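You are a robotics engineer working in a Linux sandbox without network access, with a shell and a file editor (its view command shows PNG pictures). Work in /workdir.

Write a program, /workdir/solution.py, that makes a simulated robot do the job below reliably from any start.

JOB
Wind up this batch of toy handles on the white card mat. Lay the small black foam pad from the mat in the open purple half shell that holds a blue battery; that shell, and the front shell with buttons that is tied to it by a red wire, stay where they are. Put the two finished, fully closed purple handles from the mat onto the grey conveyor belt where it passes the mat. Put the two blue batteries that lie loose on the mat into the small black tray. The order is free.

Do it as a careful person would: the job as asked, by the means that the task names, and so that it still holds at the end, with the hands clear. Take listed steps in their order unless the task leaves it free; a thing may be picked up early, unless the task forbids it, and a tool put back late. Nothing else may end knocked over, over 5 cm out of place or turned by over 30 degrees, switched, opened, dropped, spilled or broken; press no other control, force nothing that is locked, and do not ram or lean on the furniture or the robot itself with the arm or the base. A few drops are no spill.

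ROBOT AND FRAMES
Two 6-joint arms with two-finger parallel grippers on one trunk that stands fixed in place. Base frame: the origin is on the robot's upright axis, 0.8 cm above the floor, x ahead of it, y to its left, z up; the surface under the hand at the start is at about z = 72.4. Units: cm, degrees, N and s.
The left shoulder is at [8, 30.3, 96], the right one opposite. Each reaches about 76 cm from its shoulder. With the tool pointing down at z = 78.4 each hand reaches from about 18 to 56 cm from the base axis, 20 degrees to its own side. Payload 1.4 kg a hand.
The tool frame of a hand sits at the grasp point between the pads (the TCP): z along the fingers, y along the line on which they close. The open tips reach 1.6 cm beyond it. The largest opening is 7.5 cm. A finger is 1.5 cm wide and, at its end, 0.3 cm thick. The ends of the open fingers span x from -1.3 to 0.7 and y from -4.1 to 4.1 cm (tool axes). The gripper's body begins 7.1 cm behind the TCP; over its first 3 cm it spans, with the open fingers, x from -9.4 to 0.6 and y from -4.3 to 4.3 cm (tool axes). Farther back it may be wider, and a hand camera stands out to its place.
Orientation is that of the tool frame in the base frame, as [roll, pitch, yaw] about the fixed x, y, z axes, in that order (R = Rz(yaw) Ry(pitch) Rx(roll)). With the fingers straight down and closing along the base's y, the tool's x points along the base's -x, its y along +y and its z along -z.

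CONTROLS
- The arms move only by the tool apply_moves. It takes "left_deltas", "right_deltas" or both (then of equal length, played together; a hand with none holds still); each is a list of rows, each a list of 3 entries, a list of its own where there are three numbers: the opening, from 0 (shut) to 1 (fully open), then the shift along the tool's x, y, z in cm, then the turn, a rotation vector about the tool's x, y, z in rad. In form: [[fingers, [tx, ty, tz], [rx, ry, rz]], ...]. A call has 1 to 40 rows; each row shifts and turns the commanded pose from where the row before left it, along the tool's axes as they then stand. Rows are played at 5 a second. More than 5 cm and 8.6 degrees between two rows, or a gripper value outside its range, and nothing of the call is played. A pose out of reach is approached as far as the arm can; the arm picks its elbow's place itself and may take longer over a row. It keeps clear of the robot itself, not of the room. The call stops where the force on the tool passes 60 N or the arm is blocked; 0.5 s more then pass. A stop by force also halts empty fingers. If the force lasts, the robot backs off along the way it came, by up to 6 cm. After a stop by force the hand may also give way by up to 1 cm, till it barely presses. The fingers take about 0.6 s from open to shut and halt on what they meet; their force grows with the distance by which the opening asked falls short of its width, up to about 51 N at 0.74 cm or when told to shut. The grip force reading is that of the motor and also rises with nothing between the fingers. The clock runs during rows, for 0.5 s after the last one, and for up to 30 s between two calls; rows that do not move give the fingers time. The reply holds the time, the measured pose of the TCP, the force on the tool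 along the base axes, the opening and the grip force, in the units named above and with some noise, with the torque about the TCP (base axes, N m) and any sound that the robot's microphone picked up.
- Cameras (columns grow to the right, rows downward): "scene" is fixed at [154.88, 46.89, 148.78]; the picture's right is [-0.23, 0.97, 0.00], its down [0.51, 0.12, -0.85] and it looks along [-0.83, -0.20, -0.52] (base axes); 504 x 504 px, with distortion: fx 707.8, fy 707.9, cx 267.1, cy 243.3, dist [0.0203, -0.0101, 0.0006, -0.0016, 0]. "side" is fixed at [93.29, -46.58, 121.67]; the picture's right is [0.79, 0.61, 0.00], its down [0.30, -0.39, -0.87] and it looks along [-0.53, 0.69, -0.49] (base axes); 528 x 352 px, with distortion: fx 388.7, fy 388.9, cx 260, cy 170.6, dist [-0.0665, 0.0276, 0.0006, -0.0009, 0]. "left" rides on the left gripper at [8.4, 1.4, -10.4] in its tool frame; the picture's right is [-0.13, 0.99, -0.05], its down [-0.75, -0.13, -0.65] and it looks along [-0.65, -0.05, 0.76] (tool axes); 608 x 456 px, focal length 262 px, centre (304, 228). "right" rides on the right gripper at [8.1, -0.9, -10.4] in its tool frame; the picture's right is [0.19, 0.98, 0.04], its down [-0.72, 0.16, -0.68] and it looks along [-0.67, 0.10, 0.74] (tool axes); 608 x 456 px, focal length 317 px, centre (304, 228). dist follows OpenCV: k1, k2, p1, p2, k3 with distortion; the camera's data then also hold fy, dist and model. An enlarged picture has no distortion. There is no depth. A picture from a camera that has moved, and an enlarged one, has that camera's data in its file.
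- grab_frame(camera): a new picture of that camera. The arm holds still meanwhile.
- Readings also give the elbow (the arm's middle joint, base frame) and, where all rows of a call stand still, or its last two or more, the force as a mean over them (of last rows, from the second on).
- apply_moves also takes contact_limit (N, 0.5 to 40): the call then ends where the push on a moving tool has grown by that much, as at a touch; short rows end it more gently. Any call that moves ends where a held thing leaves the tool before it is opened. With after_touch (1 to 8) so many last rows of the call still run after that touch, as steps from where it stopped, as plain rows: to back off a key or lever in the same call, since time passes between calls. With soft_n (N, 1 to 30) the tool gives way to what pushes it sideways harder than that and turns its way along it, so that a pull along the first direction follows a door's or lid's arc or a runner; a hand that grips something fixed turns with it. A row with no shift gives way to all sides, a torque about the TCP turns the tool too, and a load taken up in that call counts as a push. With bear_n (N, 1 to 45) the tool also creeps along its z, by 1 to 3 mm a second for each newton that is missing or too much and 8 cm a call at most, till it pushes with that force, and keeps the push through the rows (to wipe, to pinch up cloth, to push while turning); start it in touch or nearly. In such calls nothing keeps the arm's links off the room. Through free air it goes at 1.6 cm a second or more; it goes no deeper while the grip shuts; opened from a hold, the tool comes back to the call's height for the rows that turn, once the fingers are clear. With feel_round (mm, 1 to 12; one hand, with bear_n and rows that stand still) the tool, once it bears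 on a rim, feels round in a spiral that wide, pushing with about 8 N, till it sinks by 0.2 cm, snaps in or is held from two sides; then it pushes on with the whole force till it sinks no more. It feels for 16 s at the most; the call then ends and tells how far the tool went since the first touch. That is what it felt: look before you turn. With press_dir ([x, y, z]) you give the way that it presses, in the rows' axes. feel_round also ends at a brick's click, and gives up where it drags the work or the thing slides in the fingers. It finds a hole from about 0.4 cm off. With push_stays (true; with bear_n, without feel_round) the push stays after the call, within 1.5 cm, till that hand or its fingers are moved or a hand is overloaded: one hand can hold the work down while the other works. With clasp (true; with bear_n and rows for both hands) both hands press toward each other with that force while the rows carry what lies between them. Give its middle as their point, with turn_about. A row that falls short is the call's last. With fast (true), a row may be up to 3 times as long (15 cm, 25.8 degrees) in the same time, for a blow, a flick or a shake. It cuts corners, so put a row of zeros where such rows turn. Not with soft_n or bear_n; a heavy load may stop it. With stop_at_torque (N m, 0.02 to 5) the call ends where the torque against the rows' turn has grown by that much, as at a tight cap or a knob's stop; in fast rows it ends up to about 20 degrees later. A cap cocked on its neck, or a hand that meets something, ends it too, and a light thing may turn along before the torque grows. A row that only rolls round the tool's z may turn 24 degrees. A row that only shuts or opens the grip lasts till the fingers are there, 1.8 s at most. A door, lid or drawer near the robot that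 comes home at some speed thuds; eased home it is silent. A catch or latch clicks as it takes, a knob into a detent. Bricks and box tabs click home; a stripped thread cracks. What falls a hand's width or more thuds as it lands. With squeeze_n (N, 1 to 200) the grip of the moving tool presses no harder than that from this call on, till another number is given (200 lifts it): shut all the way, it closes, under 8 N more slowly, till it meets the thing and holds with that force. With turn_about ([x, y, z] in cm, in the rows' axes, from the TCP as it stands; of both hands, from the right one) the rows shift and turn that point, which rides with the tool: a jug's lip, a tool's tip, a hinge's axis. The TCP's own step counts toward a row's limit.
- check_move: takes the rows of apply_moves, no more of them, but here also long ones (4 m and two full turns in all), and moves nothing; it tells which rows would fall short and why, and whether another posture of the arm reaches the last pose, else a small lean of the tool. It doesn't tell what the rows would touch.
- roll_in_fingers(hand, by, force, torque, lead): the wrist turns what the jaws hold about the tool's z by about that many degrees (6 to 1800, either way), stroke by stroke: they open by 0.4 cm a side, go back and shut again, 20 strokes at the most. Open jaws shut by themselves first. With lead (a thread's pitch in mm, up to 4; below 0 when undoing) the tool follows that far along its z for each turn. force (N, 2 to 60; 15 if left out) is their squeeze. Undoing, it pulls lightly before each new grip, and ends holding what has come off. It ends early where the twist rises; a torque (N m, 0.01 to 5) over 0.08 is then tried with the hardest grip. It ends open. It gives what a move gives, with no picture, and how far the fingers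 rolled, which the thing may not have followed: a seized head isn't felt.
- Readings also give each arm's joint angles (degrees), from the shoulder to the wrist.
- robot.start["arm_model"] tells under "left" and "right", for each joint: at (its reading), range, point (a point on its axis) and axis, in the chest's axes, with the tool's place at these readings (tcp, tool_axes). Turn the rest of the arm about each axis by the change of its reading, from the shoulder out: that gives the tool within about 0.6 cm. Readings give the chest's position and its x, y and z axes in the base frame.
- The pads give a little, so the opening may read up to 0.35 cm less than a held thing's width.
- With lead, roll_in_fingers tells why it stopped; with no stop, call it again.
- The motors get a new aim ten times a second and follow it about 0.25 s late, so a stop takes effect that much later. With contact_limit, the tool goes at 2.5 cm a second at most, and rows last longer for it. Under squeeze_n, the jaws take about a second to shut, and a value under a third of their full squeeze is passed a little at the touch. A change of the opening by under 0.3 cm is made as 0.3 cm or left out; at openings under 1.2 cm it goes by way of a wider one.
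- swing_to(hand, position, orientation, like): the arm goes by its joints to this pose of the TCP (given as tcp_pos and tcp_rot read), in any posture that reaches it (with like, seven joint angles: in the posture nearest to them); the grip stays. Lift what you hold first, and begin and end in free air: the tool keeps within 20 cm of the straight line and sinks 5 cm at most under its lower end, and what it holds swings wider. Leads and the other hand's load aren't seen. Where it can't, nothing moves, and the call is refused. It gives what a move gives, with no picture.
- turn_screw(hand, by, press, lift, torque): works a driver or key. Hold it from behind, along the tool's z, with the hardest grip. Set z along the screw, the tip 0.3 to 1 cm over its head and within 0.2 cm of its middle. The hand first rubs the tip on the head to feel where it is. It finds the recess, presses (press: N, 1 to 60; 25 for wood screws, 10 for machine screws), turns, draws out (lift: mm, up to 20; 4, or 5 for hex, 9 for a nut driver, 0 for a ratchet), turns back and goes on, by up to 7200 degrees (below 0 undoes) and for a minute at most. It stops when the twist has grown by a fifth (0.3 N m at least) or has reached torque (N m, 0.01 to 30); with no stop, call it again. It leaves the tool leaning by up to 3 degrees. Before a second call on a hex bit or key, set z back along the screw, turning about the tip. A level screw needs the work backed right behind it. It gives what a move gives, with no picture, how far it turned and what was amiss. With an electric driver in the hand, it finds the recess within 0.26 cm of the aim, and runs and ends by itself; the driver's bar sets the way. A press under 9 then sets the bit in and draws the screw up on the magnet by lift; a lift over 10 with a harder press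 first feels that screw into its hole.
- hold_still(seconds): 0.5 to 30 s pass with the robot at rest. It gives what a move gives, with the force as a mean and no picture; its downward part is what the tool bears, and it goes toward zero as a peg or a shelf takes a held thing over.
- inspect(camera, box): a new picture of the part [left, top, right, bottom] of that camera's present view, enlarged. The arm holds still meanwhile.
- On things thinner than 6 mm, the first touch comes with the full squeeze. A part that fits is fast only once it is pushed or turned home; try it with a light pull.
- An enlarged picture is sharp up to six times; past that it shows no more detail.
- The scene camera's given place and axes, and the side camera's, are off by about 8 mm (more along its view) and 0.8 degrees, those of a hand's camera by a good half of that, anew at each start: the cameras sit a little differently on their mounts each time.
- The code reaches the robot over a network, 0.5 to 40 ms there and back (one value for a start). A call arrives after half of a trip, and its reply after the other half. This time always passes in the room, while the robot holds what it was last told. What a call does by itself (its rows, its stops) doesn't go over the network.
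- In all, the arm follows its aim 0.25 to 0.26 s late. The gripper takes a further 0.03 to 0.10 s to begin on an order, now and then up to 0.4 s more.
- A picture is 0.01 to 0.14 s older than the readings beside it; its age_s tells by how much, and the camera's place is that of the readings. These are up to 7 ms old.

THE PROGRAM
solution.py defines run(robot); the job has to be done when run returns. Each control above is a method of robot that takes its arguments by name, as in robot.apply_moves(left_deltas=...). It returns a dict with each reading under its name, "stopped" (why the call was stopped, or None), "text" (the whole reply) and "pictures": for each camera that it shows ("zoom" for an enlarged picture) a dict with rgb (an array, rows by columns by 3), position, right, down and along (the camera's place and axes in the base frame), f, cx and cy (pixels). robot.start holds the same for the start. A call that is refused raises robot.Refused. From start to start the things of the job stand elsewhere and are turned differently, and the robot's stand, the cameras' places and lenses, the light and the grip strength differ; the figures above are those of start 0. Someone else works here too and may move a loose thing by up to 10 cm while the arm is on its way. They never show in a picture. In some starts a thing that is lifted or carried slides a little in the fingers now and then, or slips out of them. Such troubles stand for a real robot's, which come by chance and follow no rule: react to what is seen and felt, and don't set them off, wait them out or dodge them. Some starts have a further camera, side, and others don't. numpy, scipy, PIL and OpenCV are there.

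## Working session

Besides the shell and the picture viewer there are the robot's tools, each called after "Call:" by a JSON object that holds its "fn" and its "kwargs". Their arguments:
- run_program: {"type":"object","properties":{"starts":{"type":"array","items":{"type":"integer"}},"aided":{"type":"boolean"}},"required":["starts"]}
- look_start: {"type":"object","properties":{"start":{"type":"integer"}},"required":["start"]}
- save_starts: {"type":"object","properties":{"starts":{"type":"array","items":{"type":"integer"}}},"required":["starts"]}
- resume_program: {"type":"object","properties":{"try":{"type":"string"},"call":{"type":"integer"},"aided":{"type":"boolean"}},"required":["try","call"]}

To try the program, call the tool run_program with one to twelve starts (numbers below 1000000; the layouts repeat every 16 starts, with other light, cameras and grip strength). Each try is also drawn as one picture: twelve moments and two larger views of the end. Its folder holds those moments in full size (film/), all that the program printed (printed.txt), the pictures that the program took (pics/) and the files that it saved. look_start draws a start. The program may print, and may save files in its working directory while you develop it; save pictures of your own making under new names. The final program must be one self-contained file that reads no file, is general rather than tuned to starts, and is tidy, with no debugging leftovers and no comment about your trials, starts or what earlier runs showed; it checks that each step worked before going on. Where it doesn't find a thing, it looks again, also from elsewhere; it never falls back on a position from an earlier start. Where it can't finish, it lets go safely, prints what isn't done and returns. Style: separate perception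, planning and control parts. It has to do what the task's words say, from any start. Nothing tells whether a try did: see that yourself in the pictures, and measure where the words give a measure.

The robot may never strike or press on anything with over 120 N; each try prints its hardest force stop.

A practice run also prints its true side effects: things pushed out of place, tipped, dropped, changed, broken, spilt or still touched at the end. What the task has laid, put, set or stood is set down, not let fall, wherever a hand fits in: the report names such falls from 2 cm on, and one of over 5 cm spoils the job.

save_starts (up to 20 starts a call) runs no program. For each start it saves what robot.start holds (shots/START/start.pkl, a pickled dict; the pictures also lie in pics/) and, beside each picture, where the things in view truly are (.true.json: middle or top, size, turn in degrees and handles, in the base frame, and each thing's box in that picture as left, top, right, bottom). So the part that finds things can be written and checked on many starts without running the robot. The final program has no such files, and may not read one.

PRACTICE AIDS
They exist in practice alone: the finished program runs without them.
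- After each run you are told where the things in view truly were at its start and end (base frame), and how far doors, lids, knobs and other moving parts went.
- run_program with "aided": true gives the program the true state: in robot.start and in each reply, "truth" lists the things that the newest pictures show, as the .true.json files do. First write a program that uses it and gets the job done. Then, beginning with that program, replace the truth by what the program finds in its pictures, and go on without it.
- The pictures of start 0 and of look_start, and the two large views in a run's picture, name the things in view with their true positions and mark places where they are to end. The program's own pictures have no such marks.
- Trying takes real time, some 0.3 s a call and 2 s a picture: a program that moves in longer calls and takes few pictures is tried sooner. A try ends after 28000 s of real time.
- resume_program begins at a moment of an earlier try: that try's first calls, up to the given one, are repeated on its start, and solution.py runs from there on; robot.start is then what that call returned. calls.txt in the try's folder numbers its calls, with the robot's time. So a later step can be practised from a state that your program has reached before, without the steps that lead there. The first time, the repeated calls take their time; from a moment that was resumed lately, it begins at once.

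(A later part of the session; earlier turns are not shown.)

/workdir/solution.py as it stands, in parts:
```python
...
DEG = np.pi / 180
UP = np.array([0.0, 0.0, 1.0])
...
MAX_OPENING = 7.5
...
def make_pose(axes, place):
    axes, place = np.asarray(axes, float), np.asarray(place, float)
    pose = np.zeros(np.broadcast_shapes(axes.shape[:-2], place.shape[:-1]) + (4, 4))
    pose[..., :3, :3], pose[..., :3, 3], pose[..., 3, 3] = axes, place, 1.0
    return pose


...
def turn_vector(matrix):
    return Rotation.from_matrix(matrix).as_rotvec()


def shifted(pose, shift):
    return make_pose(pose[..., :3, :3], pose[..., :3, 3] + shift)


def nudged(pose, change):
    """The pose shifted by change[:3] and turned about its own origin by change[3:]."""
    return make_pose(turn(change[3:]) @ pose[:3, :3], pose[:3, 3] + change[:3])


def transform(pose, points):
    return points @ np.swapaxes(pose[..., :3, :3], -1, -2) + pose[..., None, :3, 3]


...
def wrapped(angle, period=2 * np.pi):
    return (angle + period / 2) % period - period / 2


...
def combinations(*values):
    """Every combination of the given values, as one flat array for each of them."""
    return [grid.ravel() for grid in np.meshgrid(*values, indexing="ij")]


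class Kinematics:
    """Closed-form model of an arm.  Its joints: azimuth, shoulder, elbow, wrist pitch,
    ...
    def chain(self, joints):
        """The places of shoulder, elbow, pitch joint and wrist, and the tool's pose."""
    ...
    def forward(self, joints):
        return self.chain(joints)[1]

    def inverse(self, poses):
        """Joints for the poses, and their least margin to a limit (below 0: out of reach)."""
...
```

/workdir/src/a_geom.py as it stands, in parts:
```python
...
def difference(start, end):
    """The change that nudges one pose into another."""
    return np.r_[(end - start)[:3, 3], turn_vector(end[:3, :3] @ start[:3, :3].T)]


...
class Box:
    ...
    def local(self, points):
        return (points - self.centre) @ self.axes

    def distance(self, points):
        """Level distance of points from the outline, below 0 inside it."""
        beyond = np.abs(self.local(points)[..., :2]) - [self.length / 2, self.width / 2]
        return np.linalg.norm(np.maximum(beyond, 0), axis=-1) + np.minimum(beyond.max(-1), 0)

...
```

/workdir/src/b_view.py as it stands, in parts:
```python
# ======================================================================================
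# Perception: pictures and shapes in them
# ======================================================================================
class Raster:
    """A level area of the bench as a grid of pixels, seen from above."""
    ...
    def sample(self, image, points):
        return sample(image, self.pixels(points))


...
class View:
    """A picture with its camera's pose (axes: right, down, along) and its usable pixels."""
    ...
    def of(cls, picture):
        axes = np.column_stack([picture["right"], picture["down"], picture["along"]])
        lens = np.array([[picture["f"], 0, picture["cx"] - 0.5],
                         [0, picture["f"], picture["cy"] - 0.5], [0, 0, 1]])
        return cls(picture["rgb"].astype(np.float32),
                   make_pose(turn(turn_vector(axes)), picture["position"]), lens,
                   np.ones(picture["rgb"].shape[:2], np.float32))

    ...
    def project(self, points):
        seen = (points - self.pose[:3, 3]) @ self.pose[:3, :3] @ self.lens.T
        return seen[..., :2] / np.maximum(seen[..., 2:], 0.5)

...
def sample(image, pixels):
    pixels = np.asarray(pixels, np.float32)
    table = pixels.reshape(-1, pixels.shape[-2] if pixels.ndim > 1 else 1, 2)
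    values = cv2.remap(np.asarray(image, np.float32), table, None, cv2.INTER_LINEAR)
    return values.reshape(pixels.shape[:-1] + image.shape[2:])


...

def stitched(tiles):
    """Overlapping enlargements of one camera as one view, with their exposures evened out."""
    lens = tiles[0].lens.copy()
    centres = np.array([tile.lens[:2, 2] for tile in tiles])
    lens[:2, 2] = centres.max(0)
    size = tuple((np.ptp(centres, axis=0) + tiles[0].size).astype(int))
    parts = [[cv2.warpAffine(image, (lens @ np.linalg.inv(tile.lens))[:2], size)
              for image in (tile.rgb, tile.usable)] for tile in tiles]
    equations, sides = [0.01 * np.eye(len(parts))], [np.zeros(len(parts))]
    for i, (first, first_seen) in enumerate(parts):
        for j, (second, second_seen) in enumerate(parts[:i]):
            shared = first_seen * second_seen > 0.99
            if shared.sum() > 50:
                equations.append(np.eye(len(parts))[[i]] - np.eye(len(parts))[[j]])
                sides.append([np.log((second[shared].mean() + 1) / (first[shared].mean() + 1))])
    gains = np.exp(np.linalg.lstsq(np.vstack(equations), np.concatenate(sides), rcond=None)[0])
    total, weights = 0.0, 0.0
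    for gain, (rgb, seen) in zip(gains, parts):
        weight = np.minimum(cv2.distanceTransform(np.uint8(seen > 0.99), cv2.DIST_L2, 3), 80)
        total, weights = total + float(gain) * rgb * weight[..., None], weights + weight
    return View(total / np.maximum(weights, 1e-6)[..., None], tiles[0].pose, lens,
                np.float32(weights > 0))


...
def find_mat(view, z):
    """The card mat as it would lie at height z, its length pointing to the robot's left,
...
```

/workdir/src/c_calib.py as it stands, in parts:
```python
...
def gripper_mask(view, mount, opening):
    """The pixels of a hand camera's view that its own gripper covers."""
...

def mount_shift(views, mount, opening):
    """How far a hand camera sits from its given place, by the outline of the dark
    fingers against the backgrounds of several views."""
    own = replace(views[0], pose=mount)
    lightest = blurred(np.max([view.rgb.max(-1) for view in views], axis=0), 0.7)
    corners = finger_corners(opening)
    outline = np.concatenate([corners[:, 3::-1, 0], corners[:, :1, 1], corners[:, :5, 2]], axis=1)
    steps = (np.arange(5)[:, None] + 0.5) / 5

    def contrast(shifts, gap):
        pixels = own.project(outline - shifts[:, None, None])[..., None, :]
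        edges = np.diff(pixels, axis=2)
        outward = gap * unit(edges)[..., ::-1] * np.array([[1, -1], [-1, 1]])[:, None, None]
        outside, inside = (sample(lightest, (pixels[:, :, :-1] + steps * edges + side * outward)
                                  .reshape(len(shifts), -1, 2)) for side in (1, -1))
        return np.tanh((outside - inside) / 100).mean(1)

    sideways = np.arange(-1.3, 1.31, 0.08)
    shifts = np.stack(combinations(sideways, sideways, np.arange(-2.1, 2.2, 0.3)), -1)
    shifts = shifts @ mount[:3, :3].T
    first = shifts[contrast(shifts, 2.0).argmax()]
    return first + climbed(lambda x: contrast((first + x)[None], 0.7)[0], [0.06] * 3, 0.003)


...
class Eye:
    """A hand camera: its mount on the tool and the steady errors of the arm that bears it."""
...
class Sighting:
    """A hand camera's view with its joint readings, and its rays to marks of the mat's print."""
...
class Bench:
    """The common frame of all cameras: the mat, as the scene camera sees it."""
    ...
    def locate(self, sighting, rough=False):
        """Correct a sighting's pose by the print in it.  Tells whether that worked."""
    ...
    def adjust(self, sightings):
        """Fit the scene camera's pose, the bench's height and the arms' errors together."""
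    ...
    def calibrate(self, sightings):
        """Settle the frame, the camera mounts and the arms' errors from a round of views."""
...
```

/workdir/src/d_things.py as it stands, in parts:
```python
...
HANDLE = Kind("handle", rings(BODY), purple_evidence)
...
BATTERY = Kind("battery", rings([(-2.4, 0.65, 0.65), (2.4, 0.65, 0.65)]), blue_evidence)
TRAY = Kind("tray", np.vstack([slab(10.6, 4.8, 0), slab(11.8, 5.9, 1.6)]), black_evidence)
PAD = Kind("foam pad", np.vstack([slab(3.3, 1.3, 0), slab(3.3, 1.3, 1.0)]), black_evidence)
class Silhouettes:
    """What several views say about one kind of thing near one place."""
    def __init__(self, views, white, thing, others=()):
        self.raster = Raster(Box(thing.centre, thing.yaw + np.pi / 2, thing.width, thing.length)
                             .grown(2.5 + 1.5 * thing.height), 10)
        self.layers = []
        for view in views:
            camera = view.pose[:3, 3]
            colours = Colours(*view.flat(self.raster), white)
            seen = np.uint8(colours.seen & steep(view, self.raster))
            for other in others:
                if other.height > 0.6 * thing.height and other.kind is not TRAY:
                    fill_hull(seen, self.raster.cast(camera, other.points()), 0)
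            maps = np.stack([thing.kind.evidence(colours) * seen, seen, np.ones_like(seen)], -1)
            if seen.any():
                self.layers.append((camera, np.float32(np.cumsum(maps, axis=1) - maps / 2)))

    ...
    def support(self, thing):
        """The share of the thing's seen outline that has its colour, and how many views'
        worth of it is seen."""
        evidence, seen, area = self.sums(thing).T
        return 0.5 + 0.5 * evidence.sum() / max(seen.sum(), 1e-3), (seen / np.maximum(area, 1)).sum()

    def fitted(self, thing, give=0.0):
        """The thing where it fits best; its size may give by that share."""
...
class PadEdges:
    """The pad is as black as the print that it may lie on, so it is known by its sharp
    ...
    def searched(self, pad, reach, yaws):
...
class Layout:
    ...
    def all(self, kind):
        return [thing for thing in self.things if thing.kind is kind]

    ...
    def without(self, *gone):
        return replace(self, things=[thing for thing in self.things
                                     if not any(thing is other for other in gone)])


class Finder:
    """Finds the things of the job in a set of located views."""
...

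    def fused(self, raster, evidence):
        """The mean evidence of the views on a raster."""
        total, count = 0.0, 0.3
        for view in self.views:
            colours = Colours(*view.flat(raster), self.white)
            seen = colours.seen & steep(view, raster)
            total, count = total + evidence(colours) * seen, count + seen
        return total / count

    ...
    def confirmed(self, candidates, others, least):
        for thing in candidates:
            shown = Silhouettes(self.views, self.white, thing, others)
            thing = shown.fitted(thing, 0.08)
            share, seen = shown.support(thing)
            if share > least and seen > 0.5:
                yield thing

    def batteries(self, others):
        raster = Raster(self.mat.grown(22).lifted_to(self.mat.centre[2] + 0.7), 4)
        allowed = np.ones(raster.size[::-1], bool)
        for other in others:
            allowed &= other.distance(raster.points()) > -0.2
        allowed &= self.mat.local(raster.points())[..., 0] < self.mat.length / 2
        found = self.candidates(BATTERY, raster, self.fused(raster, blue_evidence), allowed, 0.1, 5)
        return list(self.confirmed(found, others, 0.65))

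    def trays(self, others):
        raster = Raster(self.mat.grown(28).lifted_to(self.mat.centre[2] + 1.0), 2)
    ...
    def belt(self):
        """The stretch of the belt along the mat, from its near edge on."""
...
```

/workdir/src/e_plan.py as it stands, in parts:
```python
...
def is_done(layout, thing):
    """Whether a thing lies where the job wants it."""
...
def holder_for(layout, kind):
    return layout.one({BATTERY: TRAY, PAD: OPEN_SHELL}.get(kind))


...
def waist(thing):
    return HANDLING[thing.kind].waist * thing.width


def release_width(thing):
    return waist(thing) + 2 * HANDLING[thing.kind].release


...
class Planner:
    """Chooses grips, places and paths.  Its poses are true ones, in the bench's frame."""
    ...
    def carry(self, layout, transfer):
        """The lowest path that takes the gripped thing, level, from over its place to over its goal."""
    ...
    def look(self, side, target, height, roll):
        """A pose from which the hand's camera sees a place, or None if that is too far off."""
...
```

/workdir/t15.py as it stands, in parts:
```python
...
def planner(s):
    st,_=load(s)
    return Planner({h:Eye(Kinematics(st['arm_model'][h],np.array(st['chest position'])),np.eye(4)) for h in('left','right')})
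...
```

```bash
cd /workdir && cat > src/f_control.py <<'E'


# ======================================================================================
# Control
# ======================================================================================

class Setback(Exception):
    """A step didn't go as planned; the bench has to be looked over anew."""


class Arm:
    """One arm with its gripper and camera.  It takes true poses, and allows for what lies
    between the truth and the readings (slack) and between the readings and the command (lag)."""

    def __init__(self, robot, side):
        self.robot, self.side, self.readings = robot, side, robot.start
        self.kinematics = Kinematics(robot.start["arm_model"][side],
                                     np.array(robot.start["chest position"]))
        camera = View.of(robot.start["pictures"][side])
        self.eye = Eye(self.kinematics, np.linalg.inv(self.read_pose) @ camera.pose)
        self.picture_size = camera.size
        self.command, self.opening = self.read_pose, MAX_OPENING
        self.slack, self.lag = np.zeros(6), np.zeros(6)

    def reading(self, name):
        return self.readings[f"{self.side}_{name}"]

    @property
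    def read_pose(self):
        axes = Rotation.from_euler("xyz", self.reading("tcp_rot"), degrees=True).as_matrix()
        return make_pose(axes, self.reading("tcp_pos"))

    @property
    def joints(self):
        return self.kinematics.inverse(self.read_pose)[0]

    @property
    def pose(self):
        return nudged(self.kinematics.forward(self.joints + self.eye.offsets), self.slack)

    def command_for(self, pose):
        joints = self.kinematics.inverse(nudged(pose, -self.slack), self.eye.offsets)[0]
        return nudged(self.kinematics.forward(joints), self.lag)

    def play(self, steps, **options):
        """Send steps of the commanded pose.  Tells why the robot stopped early, if it did."""
        rows = [[self.opening / MAX_OPENING, step[:3, 3].tolist(), turn_vector(step[:3, :3]).tolist()]
                for step in steps]
        self.readings = self.robot.apply_moves(**{f"{self.side}_deltas": rows}, **options)
        return self.readings["stopped"]

    def follow(self, path, pace, **options):
        """Go through true poses by at most pace cm a row.  Tells whether the end was reached."""
        poses = paced([self.command] + [self.command_for(pose) for pose in path], pace)
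        for first in range(0, len(poses) - 1, 40):
            part = poses[first:first + 41]
            stopped = self.play(np.linalg.inv(part[:-1]) @ part[1:], **options)
            self.command = part[-1]
            if stopped:
                fine = paced(part, 0.05)
                misses = [difference(nudged(self.read_pose, self.lag), pose) for pose in fine]
                self.command = fine[np.linalg.norm(misses * np.repeat([1, 10], 3), axis=1).argmin()]
                return False
        return True

    def move(self, path, pace):
        """Follow a path through free air, and note how far the arm ends from its command."""
        if not self.follow(path, pace):
            raise Setback(f"the {self.side} arm was stopped: {self.readings['stopped']}")
        most = np.repeat([1.5, 6 * DEG], 3)
        self.lag = np.clip(difference(self.read_pose, self.command), -most, most)

    def settle(self, pose, tolerance):
        """Take out what is left of the way to a pose near by."""
        for _ in range(3):
            if np.linalg.norm(difference(self.pose, pose)[:3]) < tolerance:
                return
            self.move([pose], 0.6)

    def lower(self, pose):
        """Go to a pose, feeling for a touch.  Tells how far above it the hand has stayed."""
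        for _ in range(4):
            before = self.pose[2, 3]
            if self.follow([pose], 0.4, contact_limit=7) or before - self.pose[2, 3] < 0.15:
                break
        return self.pose[2, 3] - pose[2, 3]

    def rise(self, height):
        self.follow([shifted(self.pose, height * UP)], 1.5)

    def open(self, opening):
        self.opening = min(opening, MAX_OPENING)
        self.play([np.eye(4)] * 2)

    def shut(self, squeeze):
        self.opening = 0.0
        self.play([np.eye(4)] * 4, squeeze_n=squeeze)

    def picture(self, box=None):
        box = [0, 0, *self.picture_size] if box is None else box
        return enlarged(self.robot, self.side, box)


def enlarged(robot, camera, box):
    return View.of(robot.inspect(camera=camera, box=[int(edge) for edge in box])["pictures"]["zoom"])


def paced(path, pace):
    """Poses along a path, at most pace cm and 7 degrees apart and closer at its ends."""
    changes = np.array([difference(start, end) for start, end in zip(path, path[1:])])
    efforts = np.maximum(np.linalg.norm(changes[:, :3], axis=1) / pace,
                         np.linalg.norm(changes[:, 3:], axis=1) / min(7 * DEG, 4 * DEG * pace))
    marks = np.r_[0, np.cumsum(efforts + 1e-6)]
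    strides = np.r_[0, 0.5, np.ones(int(marks[-1])), 0.5]
    places = np.interp(np.cumsum(strides) * marks[-1] / strides.sum(), marks, np.arange(len(path)))
    legs = np.minimum(places.astype(int), len(path) - 2)
    return np.array([nudged(path[leg], (place - leg) * changes[leg]) for leg, place in zip(legs, places)])
E
cat > src/g_job.py <<'E'


# ======================================================================================
# The job
# ======================================================================================

WANTED = {BATTERY: 2, HANDLE: 2, PAD: 1}
REST_AZIMUTH = {"left": 35 * DEG, "right": -35 * DEG}
# Places to look at, as shares of the mat's length, with the wrist's roll in degrees.
LEFT_LOOKS = [(0.18, 0), (0.16, 55), (-0.05, -10)]
RIGHT_LOOKS = [(-0.25, -65), (-0.32, 0), (-0.45, 65)]


def folded(azimuth):
    """The joints of an arm that is drawn in."""
    return np.array([azimuth, -5 * DEG, 90 * DEG, 80 * DEG, 0, 0])


class Job:
    def __init__(self, robot):
        self.robot = robot
        self.arms = {side: Arm(robot, side) for side in ("left", "right")}
        self.planner = Planner({side: arm.eye for side, arm in self.arms.items()})
        self.shoulder_z = self.arms["left"].kinematics.base[2]
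        self.bench = self.layout = self.active = None
        self.sides = []
        self.failures = dict.fromkeys(WANTED, 0)

    # ---------------------------------------------------------------- getting about

    def travel(self, arm, pose):
        """Take an empty hand to a pose, with the other arm out of the way."""
        if self.active not in (None, arm):
            self.rest()
        self.active = arm
        floor = self.bench.z + TRAVEL_HEIGHT if self.sides else self.shoulder_z + 1
        arm.lag = np.zeros(6)
        arm.move(self.planner.travel(arm.side, arm.pose, pose, floor), 3.0)

    def rest(self):
        if self.active is not None:
            self.travel(self.active, self.active.kinematics.forward(folded(REST_AZIMUTH[self.active.side])))
            self.active = None

    # ---------------------------------------------------------------- looking

    def overview(self):
        height, width = self.robot.start["pictures"]["scene"]["rgb"].shape[:2]
        return enlarged(self.robot, "scene", [0, 0, width, height])

    def scene_views(self, camera, mat):
        """The scene camera's whole view and a sharper one of the mat, with the arms aside."""
        zone = Box(mat.at(-0.15 * mat.length, -0.1 * mat.width), mat.yaw, 1.35 * mat.length, 1.3 * mat.width)
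        pixels = camera.project(Raster(zone, 0.5).points().reshape(-1, 3))

        def hidden(arm, azimuth):
            return sample(arm_mask(camera, arm.kinematics, folded(azimuth)), pixels).mean()

        gain, side, azimuth = max(
            (hidden(arm, REST_AZIMUTH[side]) - hidden(arm, share * REST_AZIMUTH[side]),
             side, share * REST_AZIMUTH[side])
            for side, arm in self.arms.items() for share in (-1.3, -0.6, 0.0))
        self.rest()
        if gain > 0.03:
            self.travel(self.arms[side], self.arms[side].kinematics.forward(folded(azimuth)))
        tiles = [enlarged(self.robot, "scene", box) for box in tiling(pixels, camera.size)]
        views = [self.overview(), stitched(tiles)]
        for view, arm in product(views, self.arms.values()):
            view.pose = camera.pose
            view.usable *= ~arm_mask(view, arm.kinematics, arm.joints)
        return views

    def sight(self, arm):
        """A picture from the hand, which also tells where the hand truly is."""
        sighting = Sighting(arm.eye, arm.picture(), arm.reading("width"))
        if arm.side in self.sides:
            self.bench.locate(sighting)
            arm.slack = difference(arm.kinematics.forward(sighting.joints + arm.eye.offsets), sighting.tool)
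        return sighting

    def close_up(self, arm, sighting, thing):
        """An enlarged picture of a thing, from where a sighting has just been made."""
        size = arm.picture_size // 2
        corner = np.clip(sighting.view.project(thing.centre) - size / 2, 0, arm.picture_size - size).astype(int)
        view = replace(arm.picture([*corner, *corner + size]), pose=sighting.view.pose)
        view.usable *= ~gripper_mask(view, arm.eye.mount, sighting.opening)
        return view

    def nearest_arm(self, place):
        return min((self.arms[side] for side in self.sides or self.arms),
                   key=lambda arm: np.linalg.norm(arm.kinematics.base - place))

    def look_at(self, arm, place, height, roll):
        pose = self.planner.look(arm.side, place, height, roll)
        if pose is None:
            return []
        arm.opening = MAX_OPENING
        self.travel(arm, pose)
        return [self.sight(arm)]

    def look_round(self, variant):
        """Hand pictures of the whole mat; each variant takes them from other places."""
        mat, right = self.bench.mat, self.arms["right"]
        rounds = [(self.nearest_arm(mat.at(0.2 * mat.length)), LEFT_LOOKS),
                  (self.nearest_arm(mat.at(-0.7 * mat.length)), RIGHT_LOOKS)]
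        shift, twist = 0.15 * mat.width * np.sin(2.0 * variant), 25 * np.sin(2.7 * variant)
        return [sighting for arm, looks in rounds for share, roll in looks
                for sighting in self.look_at(arm, mat.at(share * mat.length, shift), 15, (roll + twist) * DEG)]

    def find_bench(self):
        """Find the mat with the scene camera, and its height with a first look from a hand."""
        for azimuth in (1.0, -0.6, 0.2):
            for arm in self.arms.values():
                self.active = None
                self.travel(arm, arm.kinematics.forward(folded(azimuth * REST_AZIMUTH[arm.side])))
            camera = self.overview()
            found = find_mat(camera, self.shoulder_z - 17)
            if found is not None:
                break
        else:
            raise Setback("the mat wasn't found")
        for self.active in self.arms.values():
            self.rest()
        self.bench = Bench(*self.scene_views(camera, found[0]), *found)
        mat = self.bench.mat
        for along, across, roll in ((0.1, 0.1, 0), (0.2, -0.2, 40), (-0.15, 0.3, -40), (0.4, 0.2, 60)):
            place = mat.at(along * mat.length, across * mat.width)
            for sighting in self.look_at(self.nearest_arm(place), place, 21, roll * DEG):
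                if self.bench.locate(sighting, rough=True) and len(sighting.rays) >= 20:
                    return self.bench.adjust([sighting])
        raise Setback("the height of the mat wasn't found")

    def set_up(self):
        for arm in self.arms.values():
            arm.rise(max(self.shoulder_z + 3 - arm.pose[2, 3], 0))
        self.find_bench()
        sightings = self.look_round(0)
        self.bench.calibrate(sightings)
        sightings = [sighting for sighting in sightings if len(sighting.rays)]
        self.sides = [side for side, arm in self.arms.items()
                      if any(sighting.eye is arm.eye for sighting in sightings)]
        views = [self.bench.overview, self.bench.closeup] + [sighting.view for sighting in sightings]
        self.layout = Finder(self.bench, views).layout()

    def survey(self, variant):
        views = [sighting.view for sighting in self.look_round(variant)]
        views += self.scene_views(self.bench.overview, self.bench.mat)
        self.layout = Finder(self.bench, views).layout()

    def track(self, arm, thing, others):
        """Where a new picture from the hand shows a thing, if that is about where it was."""
        sighting = self.sight(arm)
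        views = [self.close_up(arm, sighting, thing) if thing.kind is PAD else sighting.view]
        found = Finder(self.bench, views).tracked(thing, others)
        if found is None:
            raise Setback(f"the {thing.kind.name} isn't where it was expected")
        return found

    # ---------------------------------------------------------------- moving things

    @staticmethod
    def holds(arm, thing):
        least = 0.25 if thing.kind is PAD else 0.6
        return arm.opening == 0 and least < arm.reading("width") / waist(thing) < 1.35

    def take(self, arm, transfer):
        stop, others = transfer.take, self.layout.without(transfer.take.thing).things
        self.layout = replace(self.layout, things=others)
        arm.opening = MAX_OPENING
        self.travel(arm, stop.tool(HOVER_HEIGHT))
        stop.thing = self.track(arm, stop.thing, others)
        arm.open(transfer.opening)
        above = stop.thing.height + 0.4
        arm.move([stop.tool(HOVER_HEIGHT), stop.tool(above)], 0.8)
        stop.thing = self.track(arm, stop.thing, others)
        arm.settle(stop.tool(above), 0.2)
        if arm.lower(stop.tool()) > 0.45 * stop.thing.height:
            arm.follow([stop.tool(HOVER_HEIGHT)], 1.0)
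            raise Setback(f"the fingers met something on the way to the {stop.thing.kind.name}")
        arm.shut(HANDLING[stop.thing.kind].squeeze)
        if not self.holds(arm, stop.thing):
            arm.open(transfer.opening)
            arm.follow([stop.tool(HOVER_HEIGHT)], 1.0)
            raise Setback(f"the fingers missed the {stop.thing.kind.name}")

    def bring(self, arm, transfer, path):
        """Carry the thing along its path, and aim it by a fresh look at its goal."""
        stop = transfer.leave
        arm.move(path[:1], 0.8)
        arm.move(path[1:], 2.0)
        holder = holder_for(self.layout, stop.thing.kind)
        if holder is None:
            self.sight(arm)
        else:
            held = stop.thing.put(arm.pose @ np.linalg.inv(stop.grip))
            found = self.track(arm, holder, self.layout.without(holder).things + [held])
            stop.thing = stop.thing.put(found.pose @ np.linalg.inv(holder.pose) @ stop.thing.pose)
            self.layout.things[self.layout.things.index(holder)] = found
        above = shifted(stop.tool(), 2.0 * UP)
        arm.move([above], 0.8)
        self.sight(arm)
        arm.settle(above, 0.4 if holder is None else 0.15)
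        if not self.holds(arm, stop.thing):
            raise Setback(f"the {stop.thing.kind.name} slipped out")

    def set_down(self, arm, stop):
        arm.lower(stop.tool())
        arm.open(release_width(stop.thing))
        arm.follow([stop.tool(HOVER_HEIGHT)], 0.8)

    def transfer(self, thing, follower):
        """Move one thing to its goal and see that it lies there."""
        transfer = self.planner.transfer(self.layout, thing, follower, self.sides)
        if transfer is None:
            raise Setback(f"no way was found to move the {thing.kind.name}")
        arm, path = self.arms[transfer.side], self.planner.carry(self.layout, transfer)
        self.take(arm, transfer)
        try:
            self.bring(arm, transfer, path)
        except Setback:
            if self.holds(arm, thing):
                nearest = np.linalg.norm((path - arm.pose)[:, :3, 3], axis=1).argmin()
                arm.follow(path[nearest::-1], 2.0)
                self.set_down(arm, transfer.take)
            raise
        self.set_down(arm, transfer.leave)
        arm.open(MAX_OPENING)
        result = self.track(arm, transfer.leave.thing, self.layout.things)
        self.layout.things.append(result)
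        if not is_done(self.layout, result):
            raise Setback(f"the {thing.kind.name} didn't stay at its goal")

    # ---------------------------------------------------------------- the whole job

    def missing(self, kind):
        """How many things of a kind are not yet seen at their goal."""
        things = self.layout.all(kind) if self.layout else []
        return max(WANTED[kind] - sum(is_done(self.layout, thing) for thing in things), 0)

    def waiting(self, kind):
        """The things of a kind that can be moved now, those nearest to the belt first."""
        layout = self.layout
        if (layout.belt if kind is HANDLE else holder_for(layout, kind)) is None:
            return []
        loose = sorted((thing for thing in layout.all(kind) if not is_done(layout, thing)),
                       key=lambda thing: max(layout.mat.distance(thing.centre), 0))
        return sorted(loose[:self.missing(kind)], key=lambda thing: layout.mat.local(thing.centre)[1])

    def work(self):
        self.set_up()
        fruitless = 0
        for variant in range(1, 16):
            kinds = sorted((kind for kind in WANTED if self.waiting(kind) and self.failures[kind] < 7),
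                           key=lambda kind: self.failures[kind] // 2)
            fruitless += not kinds
            if fruitless > 2 or not any(map(self.missing, WANTED)):
                return
            try:
                for kind in kinds:
                    things = self.waiting(kind)
                    for thing, follower in zip(things, things[1:] + [None]):
                        self.transfer(thing, follower)
            except Setback as setback:
                print(f"Looking again: {setback}.")
                self.failures[kind] += 1
            self.survey(variant)


def run(robot):
    job = Job(robot)
    try:
        job.work()
        job.rest()
    except (Setback, robot.Refused) as trouble:
        print(f"Giving up: {trouble}.")
    for kind in WANTED:
        if job.missing(kind):
            print(f"Not done: {job.missing(kind)} x {kind.name} not seen at its goal.")
E
python - <<'E'
s=open('src/c_calib.py').read()
s=s.replace('''def mount_shift(''','''def arm_mask(view, kinematics, joints):
    """The pixels of the scene camera's view that an arm covers."""
    points, tool = kinematics.chain(joints)
    points = np.vstack([points, transform(tool, np.array([[5.0, 0, -12], [-5.0, 0, -12], [-2.0, 0, -3]]))])
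    mask = np.zeros(view.usable.shape, np.uint8)
    for point in np.linspace(points[:-1], points[1:], 12).reshape(-1, 3):
        radius = 6.0 * view.lens[0, 0] / np.linalg.norm(point - view.pose[:3, 3])
        cv2.circle(mask, np.clip(view.project(point), -2e4, 2e4).astype(int).tolist(), int(radius), 1, -1)
    return mask > 0


def mount_shift(''')
open('src/c_calib.py','w').write(s)
s=open('src/b_view.py').read()
s=s.replace('''def stitched(''','''def tiling(pixels, size):
    """Overlapping boxes, a quarter of a picture wide, that cover the pixels."""
    tile = size // 4
    first = np.clip(pixels.min(0), 0, size - tile)
    last = np.clip(pixels.max(0) - tile, first, size - tile)
    counts = np.ceil((last - first) / (tile - 6)).astype(int) + 1
    corners = np.stack(combinations(*map(np.linspace, first, last, counts)), -1).astype(int)
    return [[*corner, *corner + tile] for corner in corners
            if ((pixels > corner) & (pixels < corner + tile)).all(1).any()]


def stitched(''')
open('src/b_view.py','w').write(s)
s=open('src/d_things.py').read()
s=s.replace('''    def fused(self, raster, evidence):''','''    def tracked(self, thing, others):
        """The thing as the views show it near its known place, or None if it isn't there."""
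        if thing.kind is PAD and thing.centre[2] < self.mat.centre[2] + 0.1:
            found, score = PadEdges(self.views, thing).searched(thing, 0.48, [thing.yaw])
            DBG('track pad', round(score, 2), thing.local(found.centre))
            return thing.put(found.pose) if score > 0.3 else None
        shown = Silhouettes(self.views, self.white, thing, others)
        found = shown.fitted(thing)
        share, seen = shown.support(found)
        DBG('track', thing.kind.name, round(share, 2), round(seen, 2), thing.local(found.centre), round((found.yaw-thing.yaw)/DEG))
        moved = np.linalg.norm(found.corners() - thing.corners(), axis=1).max()
        return found if share > 0.72 and seen > 0.25 and moved < 2.0 else None

    def fused(self, raster, evidence):''')
s=s.replace('''                if other.height > 0.6 * thing.height and other.kind is not TRAY:''','''                if other.distance(thing.centre) > 0 or other.length < thing.length:''')
s=s.replace("        return list(self.confirmed(found, others, 0.65))\n\n    def trays","        return list(self.confirmed(found, [], 0.65))\n\n    def trays")
open('src/d_things.py','w').write(s)
E
cat > src/z_dev.py <<'E'


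import pickle, time, traceback
np.set_printoptions(precision=2, suppress=True, linewidth=200)
_F = None
def DBG(*a):
    if _F: print(*a, file=_F, flush=True)
def _pack(r):
    r = dict(r); P = {}
    for c, p in (r.get('pictures') or {}).items():
        p = dict(p); p['png'] = cv2.imencode('.png', p.pop('rgb'))[1]; P[c] = p
    r['pictures'] = P
    return r
class _Rec:
    def __init__(self, robot):
        self.r, self.start, self.Refused = robot, robot.start, robot.Refused
        self.f = open('calls.pkl', 'wb'); pickle.dump(_pack(robot.start), self.f); self.n = 0
    def __getattr__(self, name):
        def call(**k):
            r = getattr(self.r, name)(**k); self.n += 1
            pickle.dump((name, k, _pack(r)), self.f); self.f.flush()
            return r
        return call
def _wrap(cls, name, fn):
    old = getattr(cls, name)
    def new(self, *a, **k):
        r = old(self, *a, **k); fn(self, r, *a, **k); return r
    setattr(cls, name, new)
def _show(P, tr, L, *a):
    if tr is None: return DBG('PLAN none')
    g=tr.take.grip;a,a2=[np.arctan2(x.way_out[1],1)/DEG for x in(tr.take,tr.leave)];b=np.arcsin(g[2,0]/np.cos(a*DEG))/DEG;r=tr.leave.thing;H=holder_for(L,r.kind) or L.belt
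    m=P.joints(tr.side,np.array([tr.take.tool(),tr.leave.tool()]))[1].min()/DEG;l=H.local(r.centre)
    if r.kind is HANDLE: l[1]=H.width/2-l[1]
    DBG(f"PLAN {r.kind.name} {tr.side} a{a:.0f}>{a2:.0f} b{b:.0f} open{tr.opening:.1f} m{m:.0f} @{l[0]:.1f},{l[1]:.1f},{wrapped(r.yaw-H.yaw,np.pi)/DEG:.0f} c{tr.cost:.1f} lift{(P.carry(L,tr)[0]-tr.take.tool())[2,3]:.1f}", tr.take.thing.centre, r.centre)
def _play(s, r, steps, **k):
    t = s.readings['text']; snd = [l for l in t.split('\n') if 'sound' in l.lower() or 'heard' in l.lower()]
    if r or snd: DBG(f'  #{s.robot.n} STOP' if r else f'  #{s.robot.n}', r, snd)
_wrap(Planner, 'transfer', _show)
_wrap(Arm, 'play', _play)
_wrap(Arm, 'follow', lambda s, r, path, pace, **k: DBG(f'  #{s.robot.n} {s.side[0]} p{pace}', path[-1][:3, 3], 'err', difference(path[-1], s.pose) / np.repeat([1, DEG], 3), 'F', s.reading('contact_force'), 'w', s.reading('width')))
_wrap(Arm, 'shut', lambda s, r, q: DBG(f'  #{s.robot.n} shut w', s.reading('width'), s.reading('gripper_force'), s.pose[:3, 3]))
_wrap(Arm, 'open', lambda s, r, q: DBG(f'  #{s.robot.n} open', round(q, 2), s.reading('width')))
_wrap(Job, 'sight', lambda s, r, arm: DBG(f'  #{s.robot.n} sight', len(r.rays), 'slack', arm.slack / np.repeat([1, DEG], 3)))
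_wrap(Bench, 'adjust', lambda s, r, S: DBG('adjust', s.mat.centre, round(s.mat.width, 1), [len(x.rays) for x in S]))
_wrap(Finder, 'layout', lambda s, L: DBG('LAYOUT', ' '.join(f"{t.kind.name[:2]}{L.mat.local(t.centre)[:2].round(1).tolist()}{'*' if t.kind in WANTED and is_done(L, t) else ''}" for t in L.things), L.belt and L.mat.local(L.belt.at(0, L.belt.width / 2))))
_run = run
def run(robot):
    global _F
    _F = open('dbg.txt', 'w'); t = time.process_time()
    try: _run(_Rec(robot))
    except Exception: print(traceback.format_exc()[-900:])
    DBG('cpu', round(time.process_time() - t))
E
cat > mk.sh <<'E'
#!/bin/sh
cd /workdir; cat src/[a-g]_*.py src/z_dev.py > solution.py; python -c "import solution"
E
chmod +x mk.sh; ./mk.sh
```

```text
(no output)
```

Call:
{"fn": "run_program", "kwargs": {"starts": [0], "aided": true}}

```text
start 0: the program ran to its end; ended at 550 s after 370 calls; force stops 0; side effects: none; picture: runs/008_start0/film.png
truly, at the start (base frame, cm): foam pad middle [41.5, 39.0, 73.1]; toy handle number one middle [39.2, 27.1, 73.2], turned -76.0 degrees; finished handle number twelve middle [52.2, 17.5, 74.1], turned 180.0 degrees; conveyor belt top [69.0, 28.5, 72.3], turned -85.0 degrees; finished handle number fourteen middle [27.3, 16.2, 74.1], turned 7.0 degrees; spare battery middle [37.1, 12.7, 73.2], turned 40.0 degrees; small parts tray top [29.8, -3.1, 72.6], turned 178.0 degrees; spare battery middle [42.7, 12.1, 73.2], turned 38.0 degrees; small parts tray middle [29.8, -3.1, 73.2], turned 178.0 degrees; crumpled wad of tape middle [26.9, 5.0, 72.6], turned -10.0 degrees; crumpled wad of tape middle [30.4, 5.1, 72.6], turned -123.0 degrees; card mat top [38.2, 29.9, 72.5], turned -83.0 degrees;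 battery middle [40.3, 27.4, 73.6], turned -76.0 degrees; battery lead middle [36.9, 24.7, 73.5]; toy handle number one minus button middle [37.5, 22.6, 74.5], slid to -0.0 (shut 0.0, open 0.1); flat strip of tape middle [23.1, 30.9, 72.6], turned -53.0 degrees
truly, at the end (base frame, cm): foam pad middle [41.5, 39.0, 73.1]; toy handle number one middle [39.2, 27.1, 73.2], turned -76.0 degrees; finished handle number twelve middle [59.9, 45.7, 73.9], turned -175.0 degrees; conveyor belt top [69.0, 28.5, 72.3], turned -85.0 degrees; finished handle number fourteen middle [61.7, 26.8, 73.9], turned 6.0 degrees; spare battery middle [29.5, -5.1, 73.2], turned -2.0 degrees; small parts tray top [29.8, -3.1, 72.6], turned 178.0 degrees; spare battery middle [29.6, 0.1, 73.2], turned -40.0 degrees; crumpled wad of tape middle [23.8, 54.1, 77.3], turned -13.0 degrees; speed dial middle [47.8, -44.2, 79.2], turned to 0.0 degrees (shut -90.0, open 90.0); stop button middle [47.3, -39.1, 78.7], slid to -0.0 (shut 0.0, open 0.4); direction switch middle [48.2, -48.9, 79.2], turned to -30.0 degrees (shut -30.0, open 30.0); start button middle [46.9, -35.3, 78.7], slid to -0.0 (shut 0.0, open 0.4); flat strip of tape middle [24.2, 51.5, 72.6], turned -100.0 degrees; main switch middle [48.7, -53.6, 79.2], turned to 45.0 degrees (shut -45.0, open 45.0); flat strip of tape middle [23.1, 30.9, 72.6], turned -53.0 degrees
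truly, parts that move: toy handle number one minus button slides from 0 (shut) to 1 (open) mm: -0 at the start, -0 to -0 on the way, -0 at the end; finished handle number fourteen minus button slides from 0 (shut) to 1 (open) mm: -0 at the start, -0 to -0 on the way, -0 at the end; finished handle number fourteen plus button slides from 0 (shut) to 1 (open) mm: -0 at the start, -0 to -0 on the way, -0 at the end; finished handle number fourteen mode button slides from 0 (shut) to 1 (open) mm: -0 at the start, -0 to -0 on the way, -0 at the end; finished handle number fourteen power button slides from 0 (shut) to 1 (open) mm: -0 at the start, -0 to -0 on the way, -0 at the end; speed dial turns from -90 (shut) to 90 (open) degrees: 0 at the start, 0 to 0 on the way, 0 at the end; stop button slides from 0 (shut) to 4 (open) mm: -0 at the start, -0 to -0 on the way, -0 at the end; start button slides from 0 (shut) to 4 (open) mm: -0 at the start, -0 to -0 on the way, -0 at the end
Looking again: the foam pad isn't where it was expected.
Looking again: the foam pad isn't where it was expected.
Looking again: the foam pad isn't where it was expected.
Looking again: the foam pad isn't where it was expected.
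Looking again: the foam pad isn't where it was expected.
Looking again: the foam pad isn't where it was expected.
Looking again: the foam pad isn't where it was expected.
Not done: 1 x foam pad not seen at its goal.
```

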